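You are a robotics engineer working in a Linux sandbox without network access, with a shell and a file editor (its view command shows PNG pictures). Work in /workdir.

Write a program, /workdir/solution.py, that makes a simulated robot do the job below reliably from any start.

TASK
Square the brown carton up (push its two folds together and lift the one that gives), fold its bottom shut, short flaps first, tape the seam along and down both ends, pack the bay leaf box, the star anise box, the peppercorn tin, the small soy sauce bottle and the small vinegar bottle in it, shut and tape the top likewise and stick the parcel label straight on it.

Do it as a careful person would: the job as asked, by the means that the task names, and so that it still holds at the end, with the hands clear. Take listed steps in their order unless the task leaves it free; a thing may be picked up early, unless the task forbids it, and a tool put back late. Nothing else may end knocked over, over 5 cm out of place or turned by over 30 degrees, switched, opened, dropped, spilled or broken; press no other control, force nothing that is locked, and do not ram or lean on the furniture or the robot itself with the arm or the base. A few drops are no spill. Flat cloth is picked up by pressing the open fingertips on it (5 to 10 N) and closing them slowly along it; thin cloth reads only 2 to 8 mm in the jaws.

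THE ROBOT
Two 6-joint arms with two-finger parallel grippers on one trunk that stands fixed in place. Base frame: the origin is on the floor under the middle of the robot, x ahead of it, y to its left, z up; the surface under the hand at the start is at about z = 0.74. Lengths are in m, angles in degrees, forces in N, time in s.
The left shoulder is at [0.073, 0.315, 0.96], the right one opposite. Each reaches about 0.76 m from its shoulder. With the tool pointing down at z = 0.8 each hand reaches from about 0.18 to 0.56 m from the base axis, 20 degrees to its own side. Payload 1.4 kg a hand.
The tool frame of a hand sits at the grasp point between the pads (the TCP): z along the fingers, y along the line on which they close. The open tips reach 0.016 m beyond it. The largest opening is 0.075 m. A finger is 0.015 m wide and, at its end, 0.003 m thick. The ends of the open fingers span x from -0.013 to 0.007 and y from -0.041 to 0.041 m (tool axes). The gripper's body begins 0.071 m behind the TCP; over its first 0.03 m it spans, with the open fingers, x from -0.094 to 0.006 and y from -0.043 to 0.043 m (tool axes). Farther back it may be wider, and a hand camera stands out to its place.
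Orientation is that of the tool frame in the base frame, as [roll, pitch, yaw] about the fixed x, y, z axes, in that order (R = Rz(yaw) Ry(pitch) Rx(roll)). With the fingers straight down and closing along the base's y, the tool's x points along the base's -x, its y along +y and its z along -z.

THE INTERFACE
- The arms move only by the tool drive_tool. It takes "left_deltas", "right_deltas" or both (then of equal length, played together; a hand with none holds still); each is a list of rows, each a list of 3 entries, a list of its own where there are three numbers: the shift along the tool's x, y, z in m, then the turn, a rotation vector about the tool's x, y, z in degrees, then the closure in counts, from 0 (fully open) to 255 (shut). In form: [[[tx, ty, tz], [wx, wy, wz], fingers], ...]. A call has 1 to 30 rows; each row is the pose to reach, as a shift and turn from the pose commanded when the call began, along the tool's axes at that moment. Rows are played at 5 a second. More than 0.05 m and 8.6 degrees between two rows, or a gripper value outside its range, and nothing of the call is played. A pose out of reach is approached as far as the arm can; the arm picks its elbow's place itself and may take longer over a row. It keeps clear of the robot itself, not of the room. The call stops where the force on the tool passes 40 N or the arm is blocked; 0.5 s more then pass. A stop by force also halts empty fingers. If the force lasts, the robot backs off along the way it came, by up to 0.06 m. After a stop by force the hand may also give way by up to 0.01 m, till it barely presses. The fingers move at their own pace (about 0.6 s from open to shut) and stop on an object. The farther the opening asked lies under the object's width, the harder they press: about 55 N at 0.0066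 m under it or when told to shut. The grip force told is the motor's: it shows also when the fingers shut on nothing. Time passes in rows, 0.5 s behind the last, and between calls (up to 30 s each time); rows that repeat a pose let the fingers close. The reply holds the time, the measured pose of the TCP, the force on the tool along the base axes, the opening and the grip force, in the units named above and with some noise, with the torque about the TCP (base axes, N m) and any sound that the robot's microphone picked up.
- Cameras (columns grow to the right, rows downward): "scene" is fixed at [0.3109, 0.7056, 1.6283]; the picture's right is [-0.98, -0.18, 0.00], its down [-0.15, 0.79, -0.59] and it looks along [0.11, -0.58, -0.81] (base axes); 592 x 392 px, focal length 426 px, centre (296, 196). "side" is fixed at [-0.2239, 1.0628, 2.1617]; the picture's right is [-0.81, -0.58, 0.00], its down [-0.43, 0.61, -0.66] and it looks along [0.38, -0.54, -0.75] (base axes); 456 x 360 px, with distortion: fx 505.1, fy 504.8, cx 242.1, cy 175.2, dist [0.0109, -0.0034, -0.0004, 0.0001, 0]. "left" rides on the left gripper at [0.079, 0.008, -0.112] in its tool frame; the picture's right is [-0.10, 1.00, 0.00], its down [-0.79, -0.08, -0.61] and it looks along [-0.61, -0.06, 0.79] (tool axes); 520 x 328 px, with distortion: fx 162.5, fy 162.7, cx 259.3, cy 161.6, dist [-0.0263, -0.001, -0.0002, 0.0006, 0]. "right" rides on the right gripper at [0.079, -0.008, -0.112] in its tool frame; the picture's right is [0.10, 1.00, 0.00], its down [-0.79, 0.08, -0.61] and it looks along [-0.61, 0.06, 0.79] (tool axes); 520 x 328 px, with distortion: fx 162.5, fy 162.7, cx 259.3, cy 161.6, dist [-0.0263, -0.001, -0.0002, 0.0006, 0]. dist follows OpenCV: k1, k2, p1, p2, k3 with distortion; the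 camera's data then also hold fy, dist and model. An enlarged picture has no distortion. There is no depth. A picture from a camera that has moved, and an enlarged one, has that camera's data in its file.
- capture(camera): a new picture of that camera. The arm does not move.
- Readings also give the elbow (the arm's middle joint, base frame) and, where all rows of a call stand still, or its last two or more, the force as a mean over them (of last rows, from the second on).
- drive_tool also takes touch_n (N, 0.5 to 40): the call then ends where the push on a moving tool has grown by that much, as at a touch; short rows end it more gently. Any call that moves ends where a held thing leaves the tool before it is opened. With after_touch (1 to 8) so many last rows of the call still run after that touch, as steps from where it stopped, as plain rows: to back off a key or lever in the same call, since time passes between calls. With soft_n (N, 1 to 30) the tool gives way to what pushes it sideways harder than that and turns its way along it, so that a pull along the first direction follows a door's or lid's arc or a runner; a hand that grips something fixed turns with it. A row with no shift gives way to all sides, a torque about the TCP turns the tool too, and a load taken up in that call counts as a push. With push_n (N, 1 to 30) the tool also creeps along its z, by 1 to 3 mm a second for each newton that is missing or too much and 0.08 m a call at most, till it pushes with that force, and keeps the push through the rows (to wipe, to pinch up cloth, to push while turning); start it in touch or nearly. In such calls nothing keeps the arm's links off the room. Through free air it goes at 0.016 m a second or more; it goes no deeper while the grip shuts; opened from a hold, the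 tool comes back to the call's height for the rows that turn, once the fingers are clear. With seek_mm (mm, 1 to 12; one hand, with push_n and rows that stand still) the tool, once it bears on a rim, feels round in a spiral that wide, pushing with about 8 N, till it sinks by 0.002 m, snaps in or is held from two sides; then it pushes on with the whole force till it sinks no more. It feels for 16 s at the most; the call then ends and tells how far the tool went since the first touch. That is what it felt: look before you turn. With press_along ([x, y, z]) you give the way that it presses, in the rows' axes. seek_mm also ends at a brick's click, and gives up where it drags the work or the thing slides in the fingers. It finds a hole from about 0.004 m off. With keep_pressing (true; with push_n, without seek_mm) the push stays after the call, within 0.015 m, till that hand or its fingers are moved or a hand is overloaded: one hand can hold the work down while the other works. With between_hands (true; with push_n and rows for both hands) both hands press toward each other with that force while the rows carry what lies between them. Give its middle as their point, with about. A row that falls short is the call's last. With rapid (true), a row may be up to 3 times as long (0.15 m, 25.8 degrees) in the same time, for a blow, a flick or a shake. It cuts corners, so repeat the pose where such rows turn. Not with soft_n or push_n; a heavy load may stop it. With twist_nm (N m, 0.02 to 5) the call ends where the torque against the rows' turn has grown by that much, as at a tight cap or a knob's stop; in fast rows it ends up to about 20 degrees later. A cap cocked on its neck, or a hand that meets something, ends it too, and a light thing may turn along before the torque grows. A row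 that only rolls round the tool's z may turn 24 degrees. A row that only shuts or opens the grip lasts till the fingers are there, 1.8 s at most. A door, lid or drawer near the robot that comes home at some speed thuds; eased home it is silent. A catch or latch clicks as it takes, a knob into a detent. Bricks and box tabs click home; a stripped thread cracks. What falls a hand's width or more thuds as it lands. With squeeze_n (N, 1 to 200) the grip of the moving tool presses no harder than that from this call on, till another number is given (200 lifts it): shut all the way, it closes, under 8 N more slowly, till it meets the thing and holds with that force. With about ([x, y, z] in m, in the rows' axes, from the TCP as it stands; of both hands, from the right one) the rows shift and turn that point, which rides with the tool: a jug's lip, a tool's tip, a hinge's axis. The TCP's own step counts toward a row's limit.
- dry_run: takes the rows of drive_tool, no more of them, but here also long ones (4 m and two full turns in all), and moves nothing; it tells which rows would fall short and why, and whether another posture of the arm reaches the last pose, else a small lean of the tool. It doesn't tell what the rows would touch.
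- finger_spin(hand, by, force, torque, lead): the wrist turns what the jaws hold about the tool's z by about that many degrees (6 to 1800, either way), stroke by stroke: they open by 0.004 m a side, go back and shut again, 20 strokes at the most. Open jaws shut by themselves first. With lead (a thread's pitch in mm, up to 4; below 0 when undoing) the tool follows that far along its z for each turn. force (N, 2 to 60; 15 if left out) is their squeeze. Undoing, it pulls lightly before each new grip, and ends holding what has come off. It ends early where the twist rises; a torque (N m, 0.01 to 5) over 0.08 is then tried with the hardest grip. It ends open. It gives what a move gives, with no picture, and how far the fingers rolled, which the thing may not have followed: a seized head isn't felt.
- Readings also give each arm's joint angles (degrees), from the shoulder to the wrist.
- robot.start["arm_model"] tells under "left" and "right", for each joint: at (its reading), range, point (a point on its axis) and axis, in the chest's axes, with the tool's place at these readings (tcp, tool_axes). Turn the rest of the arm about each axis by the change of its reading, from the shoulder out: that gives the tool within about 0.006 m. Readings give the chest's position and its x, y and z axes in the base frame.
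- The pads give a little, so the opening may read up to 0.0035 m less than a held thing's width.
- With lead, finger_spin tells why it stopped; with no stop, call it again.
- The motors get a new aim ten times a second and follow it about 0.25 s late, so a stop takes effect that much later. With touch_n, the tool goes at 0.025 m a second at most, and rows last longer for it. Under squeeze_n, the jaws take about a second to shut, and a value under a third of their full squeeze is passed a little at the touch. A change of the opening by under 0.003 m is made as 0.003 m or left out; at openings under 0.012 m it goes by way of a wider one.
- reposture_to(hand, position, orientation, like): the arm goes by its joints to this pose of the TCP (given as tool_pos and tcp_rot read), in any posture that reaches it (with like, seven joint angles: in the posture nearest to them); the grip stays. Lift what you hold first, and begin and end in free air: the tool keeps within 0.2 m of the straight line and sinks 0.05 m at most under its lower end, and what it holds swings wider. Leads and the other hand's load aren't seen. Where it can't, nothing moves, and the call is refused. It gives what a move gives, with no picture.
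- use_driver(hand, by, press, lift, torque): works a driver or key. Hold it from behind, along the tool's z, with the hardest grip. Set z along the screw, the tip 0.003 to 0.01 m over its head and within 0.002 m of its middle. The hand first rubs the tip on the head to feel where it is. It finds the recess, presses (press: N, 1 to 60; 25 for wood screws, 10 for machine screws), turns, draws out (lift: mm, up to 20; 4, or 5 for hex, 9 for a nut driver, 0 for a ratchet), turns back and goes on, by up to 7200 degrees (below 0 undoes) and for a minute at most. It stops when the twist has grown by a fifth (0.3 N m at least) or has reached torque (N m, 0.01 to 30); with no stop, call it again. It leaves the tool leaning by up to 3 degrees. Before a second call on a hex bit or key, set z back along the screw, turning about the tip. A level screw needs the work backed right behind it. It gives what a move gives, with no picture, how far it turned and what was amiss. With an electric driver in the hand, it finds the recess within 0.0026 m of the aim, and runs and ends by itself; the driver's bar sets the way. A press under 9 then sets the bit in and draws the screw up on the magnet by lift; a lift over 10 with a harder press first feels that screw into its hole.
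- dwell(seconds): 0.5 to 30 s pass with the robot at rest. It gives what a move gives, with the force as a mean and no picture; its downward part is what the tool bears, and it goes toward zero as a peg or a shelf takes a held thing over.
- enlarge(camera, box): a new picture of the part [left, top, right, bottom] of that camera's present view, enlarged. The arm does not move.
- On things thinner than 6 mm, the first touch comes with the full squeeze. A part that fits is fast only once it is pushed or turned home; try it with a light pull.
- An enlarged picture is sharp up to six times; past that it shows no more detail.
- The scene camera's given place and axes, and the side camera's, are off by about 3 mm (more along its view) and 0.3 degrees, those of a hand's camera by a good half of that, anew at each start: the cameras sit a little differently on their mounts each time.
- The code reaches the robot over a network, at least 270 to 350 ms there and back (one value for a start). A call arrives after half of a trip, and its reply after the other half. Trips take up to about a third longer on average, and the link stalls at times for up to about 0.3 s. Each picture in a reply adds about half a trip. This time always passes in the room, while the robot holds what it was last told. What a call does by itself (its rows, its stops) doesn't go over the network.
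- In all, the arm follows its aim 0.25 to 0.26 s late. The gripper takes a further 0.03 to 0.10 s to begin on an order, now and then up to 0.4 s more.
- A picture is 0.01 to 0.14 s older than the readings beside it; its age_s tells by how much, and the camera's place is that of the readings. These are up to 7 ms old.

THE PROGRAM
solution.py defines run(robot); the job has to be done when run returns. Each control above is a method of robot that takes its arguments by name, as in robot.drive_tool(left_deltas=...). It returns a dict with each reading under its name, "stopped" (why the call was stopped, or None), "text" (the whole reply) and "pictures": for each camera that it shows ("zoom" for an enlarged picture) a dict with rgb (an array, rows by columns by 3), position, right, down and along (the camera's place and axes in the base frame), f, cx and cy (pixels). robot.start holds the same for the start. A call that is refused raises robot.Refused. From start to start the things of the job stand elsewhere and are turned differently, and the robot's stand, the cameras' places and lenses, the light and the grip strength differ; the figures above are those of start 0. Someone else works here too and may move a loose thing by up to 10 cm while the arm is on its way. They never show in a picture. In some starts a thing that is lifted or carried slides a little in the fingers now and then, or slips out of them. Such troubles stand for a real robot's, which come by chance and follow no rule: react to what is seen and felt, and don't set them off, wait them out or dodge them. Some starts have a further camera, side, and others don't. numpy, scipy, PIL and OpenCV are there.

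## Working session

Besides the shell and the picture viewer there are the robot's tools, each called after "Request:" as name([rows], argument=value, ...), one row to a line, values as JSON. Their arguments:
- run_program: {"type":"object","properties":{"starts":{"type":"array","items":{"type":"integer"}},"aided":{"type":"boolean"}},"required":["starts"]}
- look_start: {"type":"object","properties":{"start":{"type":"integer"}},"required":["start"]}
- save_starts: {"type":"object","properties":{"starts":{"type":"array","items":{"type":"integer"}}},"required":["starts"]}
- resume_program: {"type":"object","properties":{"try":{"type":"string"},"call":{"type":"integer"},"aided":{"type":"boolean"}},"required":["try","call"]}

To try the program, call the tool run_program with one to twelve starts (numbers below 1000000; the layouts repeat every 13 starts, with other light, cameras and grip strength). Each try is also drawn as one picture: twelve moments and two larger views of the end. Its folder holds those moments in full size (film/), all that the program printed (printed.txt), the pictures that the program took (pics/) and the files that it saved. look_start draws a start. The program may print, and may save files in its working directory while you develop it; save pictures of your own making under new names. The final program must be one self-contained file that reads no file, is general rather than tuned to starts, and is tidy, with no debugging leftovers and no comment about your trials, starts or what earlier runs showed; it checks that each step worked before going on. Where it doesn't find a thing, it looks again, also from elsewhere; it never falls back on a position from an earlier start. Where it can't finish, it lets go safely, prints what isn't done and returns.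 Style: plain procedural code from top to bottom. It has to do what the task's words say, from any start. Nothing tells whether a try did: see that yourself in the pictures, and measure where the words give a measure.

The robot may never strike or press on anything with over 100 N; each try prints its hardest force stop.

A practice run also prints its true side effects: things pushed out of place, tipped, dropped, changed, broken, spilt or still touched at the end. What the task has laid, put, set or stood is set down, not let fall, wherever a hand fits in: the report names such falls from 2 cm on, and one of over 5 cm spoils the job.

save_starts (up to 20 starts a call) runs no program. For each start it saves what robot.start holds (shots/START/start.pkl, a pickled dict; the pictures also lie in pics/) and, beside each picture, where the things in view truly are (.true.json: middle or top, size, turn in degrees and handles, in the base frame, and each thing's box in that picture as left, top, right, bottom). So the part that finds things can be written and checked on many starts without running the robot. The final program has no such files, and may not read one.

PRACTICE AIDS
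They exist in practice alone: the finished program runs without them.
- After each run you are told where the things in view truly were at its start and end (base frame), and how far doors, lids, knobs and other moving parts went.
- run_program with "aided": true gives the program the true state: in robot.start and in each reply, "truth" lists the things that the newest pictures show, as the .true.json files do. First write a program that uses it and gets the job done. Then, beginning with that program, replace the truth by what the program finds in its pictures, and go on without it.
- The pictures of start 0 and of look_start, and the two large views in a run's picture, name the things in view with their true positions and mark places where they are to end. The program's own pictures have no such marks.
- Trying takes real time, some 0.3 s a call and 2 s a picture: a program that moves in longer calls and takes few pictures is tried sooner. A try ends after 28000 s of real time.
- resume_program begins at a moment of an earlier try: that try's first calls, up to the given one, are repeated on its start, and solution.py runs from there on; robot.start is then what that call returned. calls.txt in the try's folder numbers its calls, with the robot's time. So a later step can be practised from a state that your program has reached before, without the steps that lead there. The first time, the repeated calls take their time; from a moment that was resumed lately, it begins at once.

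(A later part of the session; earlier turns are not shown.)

View /workdir/tmp/mont.jpg

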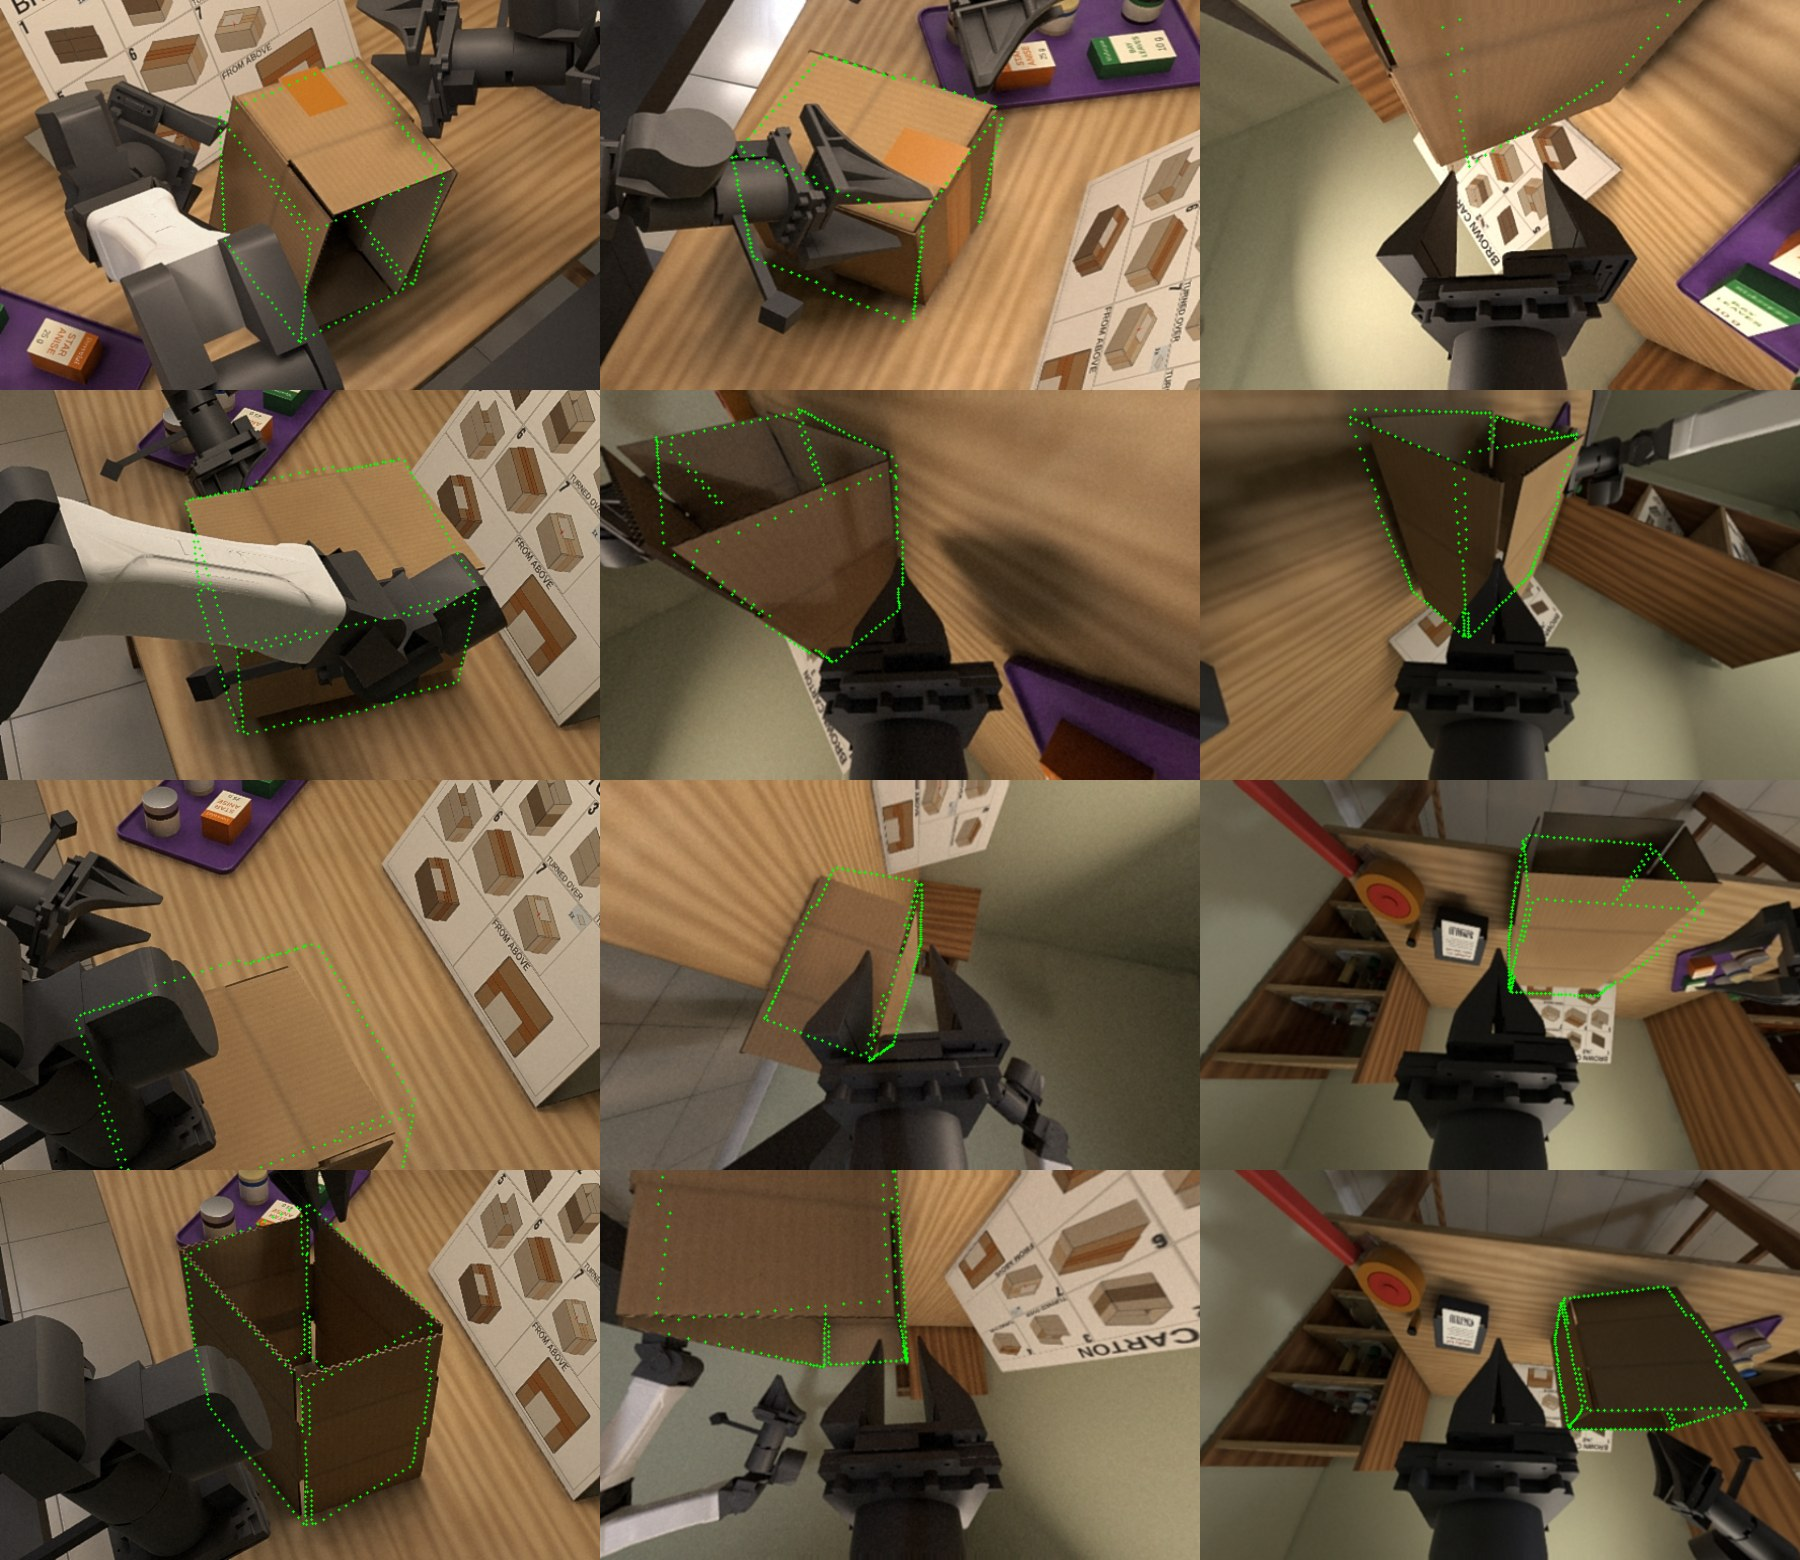

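```bash
cd /workdir && wc -l new/*.py && cat new/a_base.py new/c_move.py
```

```text
   121 new/a_base.py
   179 new/b_arm.py
   225 new/c_move.py
   220 new/d_see.py
   238 new/e_things.py
    64 new/f_shapes.py
   137 new/g_room.py
   122 new/g_sight.py
    86 new/h_gun.py
   242 new/i_open.py
   191 new/j_flaps.py
   139 new/k_tape.py
   144 new/l_turn.py
   165 new/m_pack.py
   154 new/n_label.py
    76 new/z_run.py
  2503 total
"""Squares up a carton, tapes its bottom, packs five goods in it, tapes its top and labels it."""
import contextlib
import itertools
import math
import re

import cv2
import numpy as np
from scipy.spatial.transform import Rotation as Rot

HANDS = ("left", "right")
SIDE = {"left": 1, "right": -1}
OTHER = {"left": "right", "right": "left"}
X, Y, UP = np.eye(3)
NONE = np.zeros(3)
TABLE = 0.74
S = {}


class Trouble(Exception):
    """A step that did not work."""


class FellShort(Trouble):
    """A move that the robot did not take to its end."""


# ---------------------------------------------------------------- poses

def unit(v):
    v = np.asarray(v, float)
    return v / np.linalg.norm(v, axis=-1, keepdims=True)


def sin(degrees):
    return np.sin(np.radians(degrees))


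def cos(degrees):
    return np.cos(np.radians(degrees))


def wrap(degrees, period=360):
    return (degrees + period / 2) % period - period / 2


def rot(axis, degrees):
    """The turn about a unit axis, for one angle or for many."""
    K = np.array([[0, -axis[2], axis[1]], [axis[2], 0, -axis[0]], [-axis[1], axis[0], 0]])
    a = np.radians(degrees)[..., None, None]
    return np.eye(3) + np.sin(a) * K + (1 - np.cos(a)) * (K @ K)


def pose(p=NONE, R=np.eye(3)):
    p = np.asarray(p, float)
    T = np.zeros(np.broadcast_shapes(p.shape[:-1], R.shape[:-2]) + (4, 4))
    T[..., :3, :3], T[..., :3, 3], T[..., 3, 3] = R, p, 1
    return T


def inv(T):
    return pose(-T[:3, :3].T @ T[:3, 3], T[:3, :3].T)


def apply(T, p):
    return np.asarray(p, float) @ T[:3, :3].T + T[:3, 3]


def moved(T, shift):
    return pose(T[..., :3, 3] + shift, T[..., :3, :3])


def backed(T, distance):
    return T @ pose([0, 0, -distance])


def rotvec(R):
    return np.degrees(Rot.from_matrix(R).as_rotvec())


def nudge(six):
    """The pose of a small shift (m) and turn (radians)."""
    return pose(six[:3], Rot.from_rotvec(six[3:]).as_matrix())


def aim(along, closing):
    """Tool axes for fingers that point along one direction and close along another."""
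    z = unit(along)
    y = unit(np.asarray(closing, float) - z * np.dot(closing, z))
    return np.column_stack([np.cross(y, z), y, z])


def leaning(heading, tilt, roll=0.0):
    """Tool axes for fingers that lean from straight down toward a heading; with no roll they close across it."""
    return rot(UP, heading) @ rot(Y, -tilt) @ np.diag([-1.0, 1, -1]) @ rot(UP, roll)


def placed(x, y, z, yaw):
    return pose([x, y, z], rot(UP, yaw))


def yaw_of(T):
    return math.degrees(math.atan2(T[1, 0], T[0, 0]))


def blend(A, B, s):
    w = Rot.from_matrix(A[:3, :3].T @ B[:3, :3]).as_rotvec()
    return pose(A[:3, 3] + s * (B[:3, 3] - A[:3, 3]), A[:3, :3] @ Rot.from_rotvec(w * s).as_matrix())


def apart(A, B):
    """The distance and the angle between two poses."""
    return np.linalg.norm(B[:3, 3] - A[:3, 3]), np.linalg.norm(rotvec(A[:3, :3].T @ B[:3, :3]))


def line(A, B, step=0.03, turn=7.0):
    distance, angle = apart(A, B)
    n = max(1, math.ceil(distance / step), math.ceil(angle / turn))
    return [blend(A, B, (i + 1) / n) for i in range(n)]


# ---------------------------------------------------------------- moving

WIDE = 0.075
MOST_LAG = (0.1, 18.0)  # a tool that stays farther behind its command counts as blocked


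def begin(robot):
    load_arms(robot.start)
    S.update(robot=robot, reply=robot.start, things={}, opening=dict.fromkeys(HANDS, WIDE), trim=dict.fromkeys(HANDS, NONE))
    S.update(held=dict.fromkeys(HANDS), load=dict.fromkeys(HANDS), adrift={}, dropped=set(), other_ways=[])
    S.update(sent={hand: read_pose(hand) for hand in HANDS}, told={hand: read_pose(hand) for hand in HANDS})


def read_pose(hand):
    reply = S["reply"]
    return pose(reply[hand + "_tool_pos"], Rot.from_euler("xyz", reply[hand + "_tcp_rot"], degrees=True).as_matrix())


def truly(hand, T):
    return forward(ARM[hand], inverse(READ[hand], T))[0]


def as_read(hand, T):
    """The pose to ask for so that the tool, with the weight it bears, truly comes to T; kept within the joints' ends."""
    arm, held = READ[hand], S["held"][hand]
    if held and held["name"] == "gun":
        T = pushing(hand, T, GUN_WEIGHT * UP, np.cross(T[:3, :3] @ apply(inv(held["grip"]), GUN_MIDDLE), GUN_WEIGHT * UP))
    q = inverse(ARM[hand], T)
    return forward(arm, np.clip(q, np.maximum(arm["low"] + 1.5, [-999, -999, 19, -999, -999, -999]), arm["high"] - 1.5))[0]


def here(hand):
    return truly(hand, read_pose(hand))


def told(hand):
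    return S["told"][hand]


def tip_of(hand):
    return apply(here(hand), TIP)


def width(hand):
    return S["reply"][hand + "_grip_width"]


def tip_at(place, R, point=TIP):
    return pose(place - R @ point, R)


def hold(hand, name, grip, balls):
    """Notes that a hand has taken a thing from its place; the grip and the balls that fill the thing are in its own frame."""
    S["held"][hand], S["load"][hand] = dict(name=name, grip=grip, place=S["things"].pop(name), width=width(hand)), carried(inv(grip), balls)


def empty(hand):
    S["held"][hand] = S["load"][hand] = None


def start_afresh(hands):
    for hand in hands:
        S["sent"][hand], S["told"][hand], S["adrift"][hand] = read_pose(hand), here(hand), 0


def anchor(hand):
    """After a stop or a row that fell short the robot's command is not quite the one noted here; a move by the joints makes them one."""
    T = S["sent"][hand]
    del S["adrift"][hand]
    with contextlib.suppress(S["robot"].Refused):
        S["reply"] = S["robot"].reposture_to(hand=hand, position=T[:3, 3].tolist(), orientation=Rot.from_matrix(T[:3, :3]).as_euler("xyz", degrees=True).tolist(),
                                             like=list(S["reply"][hand + "_joint angles"]))


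def note_shortfalls(paths):
    """Adds up by how much the hands' commands have stayed behind the ends of these paths; returns the hands for which that is too much."""
    for hand, rows, by in re.findall(r"(left|right) hand out of reach.*?: row ([\d, ]+).*short by ([\d.]+) m", S["reply"]["text"]):
        rows = [int(row) for row in re.findall(r"\d+", rows)]
        if hand in paths and rows[-1] >= len(paths[hand]):
            S["adrift"][hand] = S["adrift"].get(hand, 0) + float(by) + apart(paths[hand][min(rows[0], len(paths[hand])) - 1], paths[hand][-1])[0]
    return [hand for hand in paths if S["adrift"].get(hand, 0) > 0.02]


def play(paths, **options):
    """Plays lists of tool poses, one list for each hand that moves; a stop on the way is trouble."""
    fine = {hand: [S["sent"][hand]] for hand in paths}
    for i in range(max(len(path) for path in paths.values())):
        legs = {hand: (fine[hand][-1], as_read(hand, path[min(i, len(path) - 1)])) for hand, path in paths.items()}
        n = max(len(line(A, B, 0.045, 8.0)) for A, B in legs.values())
        for hand, (A, B) in legs.items():
            fine[hand] += [blend(A, B, (k + 1) / n) for k in range(n)]
    for first in range(1, len(fine[hand]), 30):
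        rows = {}
        for hand, path in fine.items():
            closure = round(255 * (1 - S["opening"][hand] / WIDE))
            deltas = [inv(path[first - 1]) @ T for T in path[first:first + 30]]
            rows[hand + "_deltas"] = [[D[:3, 3].tolist(), rotvec(D[:3, :3]).tolist(), closure] for D in deltas]
            S["sent"][hand] = path[first:first + 30][-1]
        S["reply"] = S["robot"].drive_tool(**rows, **options)
        after_call(paths)  #dbg
        if S["reply"]["stopped"]:
            start_afresh(HANDS)
            raise Trouble(f"the arm {S['reply']['stopped']}")
        short = note_shortfalls({hand: path[first:first + 30] for hand, path in fine.items()})
        if short:
            S["told"].update({hand: truly(hand, S["sent"][hand]) for hand in paths})
            start_afresh(short)
            raise FellShort("a pose was out of reach")
    S["told"].update({hand: path[-1] for hand, path in paths.items()})


def route(hand, goals, step=0.03, turn=7.0):
    return [T for A, B in zip([told(hand)] + list(goals), goals) for T in line(A, B, step, turn)]


def go(hand, *goals, step=0.03, turn=7.0):
    play({hand: route(hand, goals, step, turn)})


def together(goals, step=0.025, turn=7.0):
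    play({hand: route(hand, way, step, turn) for hand, way in goals.items()})


def settle(hand, T, tries=2):
    """Makes up for the joints' friction until the tool rests at T."""
    for _ in range(tries):
        now, C = here(hand), told(hand)
        if np.linalg.norm(apply(T, TIP) - apply(now, TIP)) < 0.002:
            break
        go(hand, moved(C, apply(T, TIP) - apply(now, TIP)))


def jaws(hand, opening, **options):
    S["opening"][hand] = opening
    play({hand: [told(hand)] * 2}, **options)


def wait(seconds):
    S["reply"] = S["robot"].dwell(seconds=seconds)


def other_arm(hand):
    """Balls round the other arm and what it holds."""
    other = OTHER[hand]
    balls = outline(other, here(other))
    return balls if S["load"][other] is None else np.vstack([balls, carried(here(other), S["load"][other])])


def way_out(hand, T, blocks):
    """Of some straight ways that lead a hand from T out of the work, the one with the most room."""
    ways = [line(T, moved(backed(T, back), up * UP + aside), 0.012) for back, up in ((0.07, 0), (0.05, 0.05), (0, 0.09))
            for aside in (NONE, 0.03 * X, -0.03 * X, 0.03 * Y, -0.03 * Y)]
    scores = [ease(hand, np.array(way), blocks, other_arm(hand), width(hand), S["load"][hand], 0.04, 0.0) for way in ways]
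    return ways[np.argmax([score.mean() + score.min() for score in scores])]


def way_to(hand, T, blocks, opening=None):
    """A clear path for a hand; where the work is too near for one curve, it begins or ends with a straight stretch."""
    opening = S["opening"][hand] if opening is None else opening
    if hand in S["adrift"]:
        anchor(hand)
    ways = []
    for leave, arrive in ((0, 0), (1, 0), (0, 1), (1, 1)):
        head = [told(hand)] + (way_out(hand, told(hand), blocks)[1::2] if leave else [])
        tail = (way_out(hand, T, blocks)[1::2][::-1] if arrive else []) + [T]
        path, room = passage(hand, head[-1], tail[0], blocks, other_arm(hand), max(opening, width(hand)), S["load"][hand])
        for way in (head[1:], tail[:-1]):
            room = min([room, *ease(hand, np.array(way), blocks, other_arm(hand), width(hand), S["load"][hand], 0.04, 0.0)]) if way else room
        ways.append((room, head[1:] + path + tail[1:]))
        if room > 0.25:
            break
    room, path = max(ways, key=lambda way: way[0])
    if room < 0.2: log("  travel", hand, "room", round(room, 2), len(ways))  #dbg
    S["opening"][hand], S["trim"][hand] = opening, NONE
    return path


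def travel(hand, T, blocks, opening=None):
    """Takes a hand to T along a clear path; where the robot cuts that short, it plans anew from there."""
    for tries_left in (2, 1, 0):
        try:
            return play({hand: way_to(hand, T, blocks, opening)})
        except FellShort:
            log("  fell short", hand, mm(apart(here(hand), T)[0]))  #dbg
            if not tries_left:
                raise


def pushing(hand, T, force=NONE, moment=NONE):
    """The pose to ask for so that the soft joints hold the tool at T while it gives this force and moment."""
    q = inverse(ARM[hand], T)
    _, points, axes = forward(ARM[hand], q)
    torque = np.cross(axes, T[:3, 3] - points) @ force + axes @ moment
    return forward(ARM[hand], q + np.degrees(torque / STIFFNESS))[0]


def effort(T, force=NONE, moment=NONE, free=NONE, point=TIP):
    """What a hand is to do: be at T and push; along free, the work decides where its point comes to rest."""
    return T, force, moment, free, point


def servo(efforts, step=0.008):
    """One step of pushing, for one hand or both; learns from where they come to rest and returns by how much they miss."""
    goals, misses = {}, {}
    for hand, (T, force, moment, _, _) in efforts.items():
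        goal = moved(pushing(hand, T, force, moment), S["trim"][hand])
        near = blend(T, here(hand), min(1, 0.015 / (apart(T, here(hand))[0] + 1e-6)))
        goals[hand] = [blend(near, goal, 1 / max(1, *np.divide(apart(near, goal), MOST_LAG)))]
    together(goals, step, 5.0)
    for hand, (T, _, _, free, point) in efforts.items():
        misses[hand] = miss = apply(here(hand), point) - apply(T, point)
        S["trim"][hand] = np.clip(S["trim"][hand] - 0.7 * (miss - free * (miss @ free)), -0.035, 0.035)
    return misses


def rest_pose(hand):
    return pose([0.27, SIDE[hand] * 0.33, 1.0], leaning(0, 22))


def rest(*hands):
    for hand in hands:
        if apart(told(hand), rest_pose(hand))[0] > 0.01:
            travel(hand, rest_pose(hand), room())
```

```bash
cd /workdir && cat new/b_arm.py new/d_see.py
```

```text
# ---------------------------------------------------------------- the arms and the room they need

JOINTS = [0, 1, 3, 4, 5, 6]
STIFFNESS = np.array([80.0, 80, 80, 10, 10, 10])
TIP = np.array([-0.003, 0.0, 0.016])
WRIST = np.array([-0.044, 0.0, -0.1663])
UPPER, FORE, KNEE, NECK = 0.264, 0.245, 0.06, 0.0741
READ, ARM = {}, {}


def load_arms(start):
    """READ holds the arms as their motors tell them, ARM as they truly are once they have been measured."""
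    chest = pose(start["chest position"], np.array(start["chest axes"], float).T)
    for hand in HANDS:
        model = start["arm_model"][hand]
        low, high = np.array(model["range"], float)[JOINTS].T
        READ[hand] = dict(
            side=SIDE[hand], at=np.array(model["at"], float)[JOINTS], low=low, high=high, off=np.zeros(6), seat=pose(),
            point=apply(chest, np.array(model["point"])[JOINTS]), axis=unit(np.array(model["axis"])[JOINTS]) @ chest[:3, :3].T,
            tool=chest @ pose(model["tcp"], Rot.from_matrix(np.array(model["tool_axes"], float).T).as_matrix()))
        ARM[hand] = dict(READ[hand], mount=pose())


def forward(arm, q):
    """Tool poses, joint points and joint axes for one set of joint angles or for many."""
    turns = np.asarray(q, float) + arm["off"] - arm["at"]
    T, points, axes = arm["seat"] + np.zeros(turns.shape[:-1] + (4, 4)), [], []
    for j, (point, axis) in enumerate(zip(arm["point"], arm["axis"])):
        points.append(T[..., :3, :3] @ point + T[..., :3, 3])
        axes.append(T[..., :3, :3] @ axis)
        R = rot(axis, turns[..., j])
        T = T @ pose(point - R @ point, R)
    return T @ arm["tool"], np.stack(points, -2), np.stack(axes, -2)


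def postures(arm, T):
    """Joint angles, their distance from the joints' ends and balls that fill the links, for many tool poses."""
    T = inv(arm["seat"]) @ T
    R, foot = T[:, :3, :3], np.r_[arm["point"][0, :2], arm["point"][1, 2]]
    wrist = T[:, :3, 3] + R @ WRIST
    h = np.arctan2(wrist[:, 1] - foot[1], wrist[:, 0] - foot[0])
    out, across = np.column_stack([np.cos(h), np.sin(h), 0 * h]), np.column_stack([-np.sin(h), np.cos(h), 0 * h])
    yaw = np.arcsin(np.clip((R[:, :, 2] * across).sum(1), -1, 1))
    pitch = np.arctan2(-R[:, 2, 2], (R[:, :, 2] * out).sum(1))

    def slope(angle):
        return out * np.sin(angle)[:, None] + UP * np.cos(angle)[:, None]

    top, shoulder = slope(pitch), foot + 0.02 * out
    roll = np.arctan2((R[:, :, 1] * top).sum(1), -(R[:, :, 0] * top).sum(1))
    joint4 = wrist - NECK * slope(pitch + math.pi / 2)
    r, z, fore = ((joint4 - shoulder) * out).sum(1), joint4[:, 2] - foot[2], math.hypot(FORE, KNEE)
    bend = np.arccos(np.clip((r ** 2 + z ** 2 - UPPER ** 2 - fore ** 2) / (2 * UPPER * fore), -1, 1))
    lean = np.arctan2(r, z) - np.arctan2(fore * np.sin(bend), UPPER + fore * np.cos(bend))
    third, side = bend + math.atan2(KNEE, FORE), arm["side"]
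    q = np.degrees(np.column_stack([-side * h, lean, third, pitch - lean - third + math.pi / 2, math.pi / 2 + side * yaw, -side * roll])) - arm["off"]
    room = np.minimum(np.minimum(q - arm["low"], arm["high"] - q).min(1), q[:, 2] - 30)
    elbow = shoulder + UPPER * slope(lean)
    knee = elbow + KNEE * slope(lean + third - math.pi / 2)
    links = [wrist + 0.045 * top, wrist + 0.065 * top, joint4 + 0.012 * across, joint4 - 0.012 * across, (joint4 + wrist) / 2 + 0.02 * top, elbow]
    links += [joint4 + s * (knee - joint4) for s in np.linspace(0.15, 1, 6)] + [elbow + s * (shoulder - elbow) for s in (0.22, 0.44)]
    return q, room, apply(arm["seat"], np.stack(links, 1))


LINK_RADII = np.array([0.036, 0.036, 0.04, 0.04, 0.033, 0.055] + [0.037] * 6 + [0.048] * 2)
LINK_BERTHS = LINK_RADII + np.array([0.005] * 5 + [0.03] + [0.005] * 4 + [0.01, 0.025, 0.015, 0.005])  # what the robot keeps between its arms


def inverse(arm, T):
    return postures(arm, T[None])[0][0]


def beads(a, b, radius, end_radius=None, n=None):
    """A row of balls (x, y, z, radius) from one point to another."""
    n = n or max(2, math.ceil(np.linalg.norm(np.subtract(b, a)) / max(radius, 0.012)) + 1)
    return np.column_stack([np.linspace(a, b, n), np.linspace(radius, end_radius or radius, n)])


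def hand_balls(opening):
    """Balls that fill the gripper and its camera, in the tool frame."""
    parts = []
    for side in (-1, 1):
        y = side * opening / 2
        parts.append(beads([0.003, y + side * 0.002, 0.014], [-0.005, y + side * 0.013, -0.062], 0.002, 0.012, 7))
        parts.append(beads([-0.009, y + side * 0.002, 0.014], [-0.076, y + side * 0.013, -0.062], 0.002, 0.012, 8))
        parts.append(beads([-0.016, y + side * 0.007, -0.02], [-0.04, y + side * 0.013, -0.062], 0.007, 0.012, 3))
    parts += [beads([x, -0.031, -0.086], [x, 0.031, -0.086], 0.016, n=4) for x in (-0.008, -0.044, -0.080)]
    parts += [beads([-0.044, 0, -0.115], [-0.044, 0, -0.17], 0.033), beads([0.0, 0, -0.125], [0.06, 0, -0.12], 0.008, n=5), [[0.085, 0, -0.119, 0.021]]]
    return np.vstack(parts)


def carried(T, balls):
    return np.column_stack([apply(T, balls[:, :3]), balls[:, 3:]])


def outline(hand, T):
    """A few big balls round a hand and its arm, for the other hand to keep off."""
    own = np.array([[-0.006, 0, -0.002, 0.018], [-0.02, 0, -0.035, 0.032], [-0.044, 0, -0.08, 0.06], [-0.044, 0, -0.14, 0.038],
                    [0.03, 0, -0.122, 0.02], [0.085, 0, -0.119, 0.022]])
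    links = postures(ARM[hand], T[None])[2][0]
    return np.vstack([carried(T, own), np.column_stack([links, LINK_BERTHS]), beads(ARM[hand]["point"][0], (links[-1] + ARM[hand]["point"][0]) / 2, 0.052, n=2)])


def block(T, low, high):
    """A box between two corners in frame T, as the inverse of its middle's pose and its half sizes."""
    low, high = np.asarray(low, float), np.asarray(high, float)
    return inv(T @ pose((low + high) / 2)).astype(np.float32), (np.abs(high - low) / 2).astype(np.float32)


TRUNK = [block(pose(), [-0.15, -0.45, 0.8], [0.163, 0.45, 0.915]), block(pose(), [-0.12, -0.05, 0.9], [-0.012, 0.05, 1.8])]


def gaps(points, blocks):
    """Distances from points to the nearest block, below zero inside it."""
    flat = points.reshape(-1, 3).T.astype(np.float32)
    least = np.ones(flat.shape[1], np.float32)
    for back, half in blocks:
        d = np.abs(back[:3, :3] @ flat + back[:3, 3:]) - half[:, None]
        least = np.minimum(least, np.sqrt((np.maximum(d, 0) ** 2).sum(0)) + np.minimum(d.max(0), 0))
    return least.reshape(points.shape[:-1])


def ease(hand, T, blocks, balls=(), opening=0.0, load=None, spare=0.02, touch=0.022):
    """How freely an arm takes each of many tool poses: 1 with room to spare, 0 at a joint's end or a touch.

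    The fingertips may come as near as they like, by the measure of touch; load holds balls for what is in the hand."""
    q, room, links = postures(ARM[hand], T)
    score = np.minimum(np.minimum(room / 14, 0.55 + room / 90), 1)
    fit = np.flatnonzero(score > -0.5)
    own = hand_balls(opening)
    radii = own[:, 3] - np.clip(touch - 0.25 * np.hypot(own[:, 0] - TIP[0], own[:, 2] - TIP[2]), 0, 1)
    if load is not None:
        own, radii = np.vstack([own, load]), np.r_[radii, load[:, 3]]
    middles = np.concatenate([T[fit, None, :3, 3] + own[:, :3] @ T[fit, :3, :3].transpose(0, 2, 1), links[fit]], 1)
    clear = (gaps(middles, list(blocks) + TRUNK) - np.r_[radii, LINK_RADII]).min(1)
    for ball in balls:
        clear = np.minimum(clear, (np.linalg.norm(middles - ball[:3], axis=2) - np.r_[own[:, 3] + 0.005, LINK_BERTHS]).min(1) - ball[3])
    score[fit] = np.minimum(score[fit], clear / spare)
    return score


def passage(hand, A, B, blocks, balls, opening, load):
    """Tool poses from A to B along a curve of joint angles that keeps clear of everything, and the least room on the way."""
    arm = ARM[hand]
    qa, qb = inverse(arm, A), inverse(arm, B)

    def curves(bends, n):
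        s = np.linspace(0, 1, n)[None, :, None]
        return qa + s * (qb - qa) + sum(np.sin((k + 1) * math.pi * s) * bends[:, None, k] for k in range(3))

    def judge(bends, n):
        q = curves(bends, n)
        T = forward(arm, q)[0]
        score = ease(hand, T.reshape(-1, 4, 4), blocks, balls, opening, load, 0.04, 0.0).reshape(len(bends), n)
        P = T[..., :3, 3]
        want = np.minimum(1, np.minimum(*[np.maximum(score[:, [i]], 0) + np.linalg.norm(P - P[:, [i]], axis=2) / 0.07 for i in (0, -1)]))
        lack = np.maximum(want - score, 0)
        steps = np.linalg.norm(np.diff(P, axis=1), axis=2) + np.linalg.norm(np.diff(q, axis=1), axis=2) / 500
        return 72 * (lack ** 2).mean(1) + 3 * lack.max(1) + n * (steps ** 2).sum(1), lack.max(1), score[:, 1:-1].min(1)

    dice, best = np.random.default_rng(0), np.zeros((3, 6))
    cost, lack, room = (v[0] for v in judge(best[None], 96))
    for turn in range(24):
        if lack < min(0.05 * (turn + 1), 0.45):
            break
        spread = np.outer([1, 0.4, 0.15], [14, 18, 22, 25, 20, 20]) * 0.75 ** (turn % 8)
        bends = best + spread * dice.normal(size=(48, 3, 6)) * dice.uniform(0.2, 1.3, (48, 1, 1))
        bends = bends[np.argsort(judge(bends, 24)[0])[:4]]
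        costs, lacks, rooms = judge(bends, 96)
        k = costs.argmin()
        if costs[k] < cost:
            best, cost, lack, room = bends[k], costs[k], lacks[k], rooms[k]
    T = forward(arm, curves(best[None], 200)[0])[0]
    turns = Rot.from_matrix(T[1:, :3, :3] @ T[:-1, :3, :3].transpose(0, 2, 1)).magnitude()
    way = np.r_[0, np.cumsum(np.maximum(np.linalg.norm(np.diff(T[:, :3, 3], axis=0), axis=1) / 0.035, turns / 0.125))]
    s = np.linspace(0, 1, math.ceil(way[-1]) + 3)[1:-1]
    return list(T[np.searchsorted(way, way[-1] * (s - 0.06 * np.sin(2 * math.pi * s)))]) + [B], room


# ---------------------------------------------------------------- pictures

LENS = np.array([0.079, 0.0, -0.112])


def about(point, six):
    return pose(point) @ nudge(six) @ pose(-point)


def camera_pose(picture):
    """Where the camera truly was: its given pose, put right by what is known of the arm or the stand."""
    camera, given = picture["camera"], picture["given"]
    if camera not in HANDS:
        return S["stands"][camera] @ given
    return truly(camera, picture["read"]) @ ARM[camera]["mount"] @ inv(picture["read"]) @ given


def robot_balls():
    balls = []
    for hand in HANDS:
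        T = here(hand)
        q, _, links = postures(ARM[hand], T[None])
        points = forward(ARM[hand], q[0])[1]
        balls += [carried(T, hand_balls(width(hand))), np.column_stack([links[0], LINK_RADII]), beads(points[0], points[1], 0.06), beads(points[1], points[2], 0.045)]
    return np.vstack(balls)


def develop(camera, given, read, balls):
    """A picture without distortion, with its camera's true pose and, for each pixel, how far one sees before the robot is in the way."""
    rgb, f, cx, cy = np.ascontiguousarray(given["rgb"]), given["f"], given["cx"], given["cy"]
    valid = np.ones(rgb.shape[:2], np.uint8)
    if given.get("dist") is not None:
        lens = np.array([[f, 0, cx], [0, given["fy"], cy], [0, 0, 1]])
        cx, cy, size = cx + 20, cy + 10, (rgb.shape[1] + 40, rgb.shape[0] + 20)
        maps = cv2.initUndistortRectifyMap(lens, np.array(given["dist"], float), None, np.array([[f, 0, cx], [0, f, cy], [0, 0, 1]]), size, cv2.CV_32FC1)
        rgb, valid = cv2.remap(rgb, *maps, cv2.INTER_CUBIC, borderMode=cv2.BORDER_REPLICATE), cv2.remap(valid, *maps, cv2.INTER_NEAREST)
    axes = Rot.from_matrix(np.column_stack([given["right"], given["down"], given["along"]])).as_matrix()
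    picture = dict(camera=camera, rgb=rgb, f=f, centre=np.array([cx, cy]), given=pose(given["position"], axes), read=read)
    picture["T"] = camera_pose(picture)
    h, w = valid.shape
    ways = rays(picture, np.stack(np.meshgrid(np.arange(0, w, 3) + 1, np.arange(0, h, 3) + 1), -1)).astype(np.float32)
    sight = np.full(ways.shape[:2], 9.0, np.float32)
    for ball in balls:
        to = (ball[:3] - picture["T"][:3, 3]).astype(np.float32)
        if to @ to > (ball[3] + 0.03) ** 2:
            along = ways @ to
            hit = (along > 0) & (to @ to - along ** 2 < (ball[3] + 0.004) ** 2)
            sight[hit] = np.minimum(sight[hit], along[hit])
    sight = cv2.erode(sight, np.ones((3, 3), np.uint8)).repeat(3, 0).repeat(3, 1)[:h, :w]
    picture["sight"] = sight * cv2.erode(valid, np.ones((5, 5), np.uint8), borderValue=0)
    return picture


def look(camera, middle=None, radius=0.2):
    """A new picture; a fixed camera is enlarged on a place if one is given."""
    if middle is None or camera in HANDS:
        reply = S["robot"].capture(camera=camera)
        given = reply["pictures"][camera]
    else:
        whole = S["whole"][camera]
        uv, distance = project(whole, middle)
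        size = np.array(whole["size"], float)
        half = size / 2 * min(2 * whole["f"] * radius / distance / size[1], 0.99)
        uv = np.clip(uv - whole["shift"], half, size - half)
        reply = S["robot"].enlarge(camera=camera, box=[round(v) for v in np.r_[uv - half, uv + half]])
        given = reply["pictures"]["zoom"]
    picture = develop(camera, given, read_pose(camera) if camera in HANDS else None, robot_balls())
    after_look(reply, picture)  #dbg
    return picture


def project(picture, points):
    """Pixels and distances of points."""
    d = (np.asarray(points) - picture["T"][:3, 3]) @ picture["T"][:3, :3]
    return picture["centre"] + picture["f"] * d[..., :2] / np.maximum(d[..., 2:], 1e-3), np.linalg.norm(d, axis=-1)


def rays(picture, uv):
    xy = (np.asarray(uv) - picture["centre"]) / picture["f"]
    return unit(np.concatenate([xy, np.ones_like(xy[..., :1])], -1)) @ picture["T"][:3, :3].T


def on_level(picture, uv, z):
    way, eye = rays(picture, uv), picture["T"][:3, 3]
    return eye + way * (z - eye[2]) / np.minimum(way[..., 2:], -1e-3)


def sample(image, uv, how=cv2.INTER_LINEAR):
    """An image's values at pixels; zero outside it."""
    flat = np.clip(uv.reshape(-1, 2), -9, 9999).astype(np.float32)
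    padded = np.concatenate([flat, np.zeros((-len(flat) % 256 or 256, 2), np.float32)]).reshape(-1, 256, 2)
    return cv2.remap(image, padded, None, how).reshape((-1,) + image.shape[2:])[:len(flat)].reshape(uv.shape[:-1] + image.shape[2:])


def in_sight(picture, points):
    uv, distance = project(picture, points)
    return sample(picture["sight"], uv, cv2.INTER_NEAREST) > distance + 0.01


# ---------------------------------------------------------------- measuring the arms

SURVEY = [(14, 20, 89, 62, 118, 101), (-23, 34, 94, 73, 54, 70), (-21, 22, 112, 14, 24, 41), (-23, 49, 73, 75, 22, 6),
          (42, -28, 91, 67, 107, -12), (33, 5, 131, 11, 145, -26), (38, 8, 135, 15, 153, -77), (28, 13, 101, 56, 86, -89)]
VIEWS = [aim([0, 0, -1], X)] + [aim([a, b, -0.3], -UP) for a, b in ((1, 0), (0, 1), (0, -1), (-1, 0))]
ARM_DOUBT = [0.008] * 3 + [0.05] * 3 + [0.005] * 3 + [0.007, 0.02, 0.007] + [0.0025] * 3 + [0.004] * 3
STAND_DOUBT = [0.0035] * 3 + [0.005] * 3


def landmarks(picture):
    """Directions (in the camera's axes) and descriptions of the marks in a picture, found in views that are square to the room."""
    sift = cv2.SIFT_create(contrastThreshold=0.012, edgeThreshold=12)
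    grey, free = cv2.cvtColor(picture["rgb"], cv2.COLOR_RGB2GRAY), (picture["sight"] > 5).astype(np.uint8)
    f = 260 if picture["camera"] in HANDS else 330
    n = int(1.1 * f)
    grid = np.stack([*np.meshgrid(np.arange(-n, n) / f, np.arange(-n, n) / f), np.ones((2 * n, 2 * n))], -1)
    ways, looks = [], []
    for view in VIEWS:
        uv = project(picture, picture["T"][:3, 3] + grid @ view.T)[0]
        mask = cv2.erode(sample(free, uv, cv2.INTER_NEAREST), np.ones((9, 9), np.uint8))
        if mask.mean() < 0.03:
            continue
        image = sample(grey, uv, cv2.INTER_CUBIC)
        found = sorted(sift.detect(image, mask), key=lambda mark: -mark.response)[:500]
        marks = [cv2.KeyPoint(*at, size, 0, 0, octave) for at, size, octave in {(m.pt, m.size, m.octave) for m in found if m.size > 2.2}]
        if marks:
            marks, described = sift.compute(image, marks)
            at = (np.array([mark.pt for mark in marks]) - n) / f
            ways.append(unit(np.column_stack([at, np.ones(len(at))])) @ view.T @ picture["T"][:3, :3])
            looks.append(np.sqrt(described / described.sum(1, keepdims=True)))
    return np.vstack(ways), np.vstack(looks)


def skew(a, b, base):
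    """By what angle two lines of sight, from the two ends of a base, miss each other."""
    na, nb = np.cross(base, a), np.cross(base, b)
    return (na * b).sum(-1) / np.sqrt((na ** 2).sum(-1) + (nb ** 2).sum(-1) + 1e-12)


def same_marks(pictures):
    """Rows of (one picture, another, the direction of a mark in the one, its direction in the other)."""
    marks, rows = [landmarks(picture) for picture in pictures], []
    for i, j in itertools.combinations(range(len(pictures)), 2):
        (a, looks_a), (b, looks_b), A, B = marks[i], marks[j], pictures[i]["T"], pictures[j]["T"]
        base = B[:3, 3] - A[:3, 3]
        if np.linalg.norm(base) > 0.04:
            alike = looks_a @ looks_b.T
            k = alike.argmax(1)
            second = np.where(b[k] @ b.T > 0.9997, 0, alike).max(1)
            good = (alike.argmax(0)[k] == np.arange(len(a))) & (1 - alike.max(1) < 0.56 * (1 - second))
            good &= np.abs(skew(a @ A[:3, :3].T, b[k] @ B[:3, :3].T, base)) < 0.11
            if good.sum() >= 5:
                rows += [(i, j, *a[n], *b[k[n]]) for n in np.flatnonzero(good)]
    return np.array(rows).reshape(-1, 8)


def set_flaws(flaws):
    for hand, own in zip(HANDS, flaws[:36].reshape(2, 3, 6)):
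        ARM[hand].update(off=np.degrees(own[0]), seat=about(READ[hand]["point"][0], own[1]), mount=about(LENS, own[2]))
    for (camera, whole), own in zip(S["whole"].items(), flaws[36:].reshape(-1, 6)):
        S["stands"][camera] = about(whole["given"][:3, 3], own)


def tip_height(T):
    return apply(T, [[-0.013, 0, 0.016], [0.007, 0, 0.016]])[:, 2].min()


def solve_flaws(pictures, rows, touches=()):
    """Finds the joints' offsets and the seats of arms and cameras under which all the pictures agree; returns how many marks bear them out.

    Touches are (hand, pose as read, height of what the fingertips rested on)."""
    first, second = rows[:, :2].astype(int).T
    doubt = np.array(ARM_DOUBT * 2 + STAND_DOUBT * len(S["whole"]))

    def misses(flaws):
        set_flaws(flaws)
        T = np.array([camera_pose(picture) for picture in pictures])
        A, B = T[first], T[second]
        return np.r_[skew(np.einsum("nij,nj->ni", A[:, :3, :3], rows[:, 2:5]), np.einsum("nij,nj->ni", B[:, :3, :3], rows[:, 5:]), B[:, :3, 3] - A[:, :3, 3]),
                     [tip_height(truly(hand, read)) - height for hand, read, height in touches]]

    flaws, pair = np.zeros(len(doubt)), first * len(pictures) + second
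    for scale in (0.06, 0.04, 0.02, 0.012, 0.008, 0.005, 0.004, 0.004, 0.004):
        miss = misses(flaws)
        slopes = np.column_stack([(misses(flaws + step) - miss) / 1e-5 for step in 1e-5 * np.eye(len(flaws))])
        weight = 1 / (1 + (miss[:len(rows)] / scale) ** 2) ** 2
        weight = np.r_[weight / scale ** 2 / (1 + np.bincount(pair, weight)[pair] / 15), [0.001 ** -2] * len(touches)]
        flaws = flaws - np.linalg.solve(slopes.T @ (slopes * weight[:, None]) + np.diag(doubt ** -2), slopes.T @ (weight * miss) + flaws / doubt ** 2)
    good = np.abs(misses(flaws)) < 0.006
    for picture in pictures:
        picture["T"] = camera_pose(picture)
    log("flaws", len(rows), good.sum(), np.degrees(flaws[:6]).round(1), np.degrees(flaws[18:24]).round(1), (misses(flaws)[len(rows):] * 1000).round(1))  #dbg
    return good.sum()


def open_cameras():
    S.update(stands={}, whole={})
    for camera, given in S["robot"].start["pictures"].items():
        if camera not in HANDS:
            S["stands"][camera] = pose()
            whole = develop(camera, given, None, robot_balls())
            S["whole"][camera] = dict(whole, size=given["rgb"].shape[1::-1], shift=whole["centre"] - [given["cx"], given["cy"]])


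def measure_arms():
    """Looks round with both hands, high over the table, and learns where the arms truly are; returns the pictures and their marks."""
    high = [block(pose(), [0.2, -1, 0.6], [1.2, 1, 0.85]), block(pose(), [0.58, -0.35, 0.6], [1.2, 0.45, 1.06])]
    for hand in ("right", "left"):
        travel(hand, rest_pose(hand), high)
    pictures = list(S["whole"].values())
    for shift in (0, 7):
        for q in SURVEY:
            ends = {hand: forward(ARM[hand], np.add(q, [shift, -shift, 0, 0, 0, shift]))[0] for hand in HANDS}
            play({hand: way_to(hand, ends[hand], high + [block(pose(), [-0.3, 0, 0.6], [1, -SIDE[hand], 1.6])]) for hand in HANDS})
            pictures += [look(hand) for hand in HANDS]
        rows = same_marks(pictures)
        if solve_flaws(pictures, rows) > 500:
            return pictures, rows
    raise Trouble("the pictures do not show where the arms are")
```

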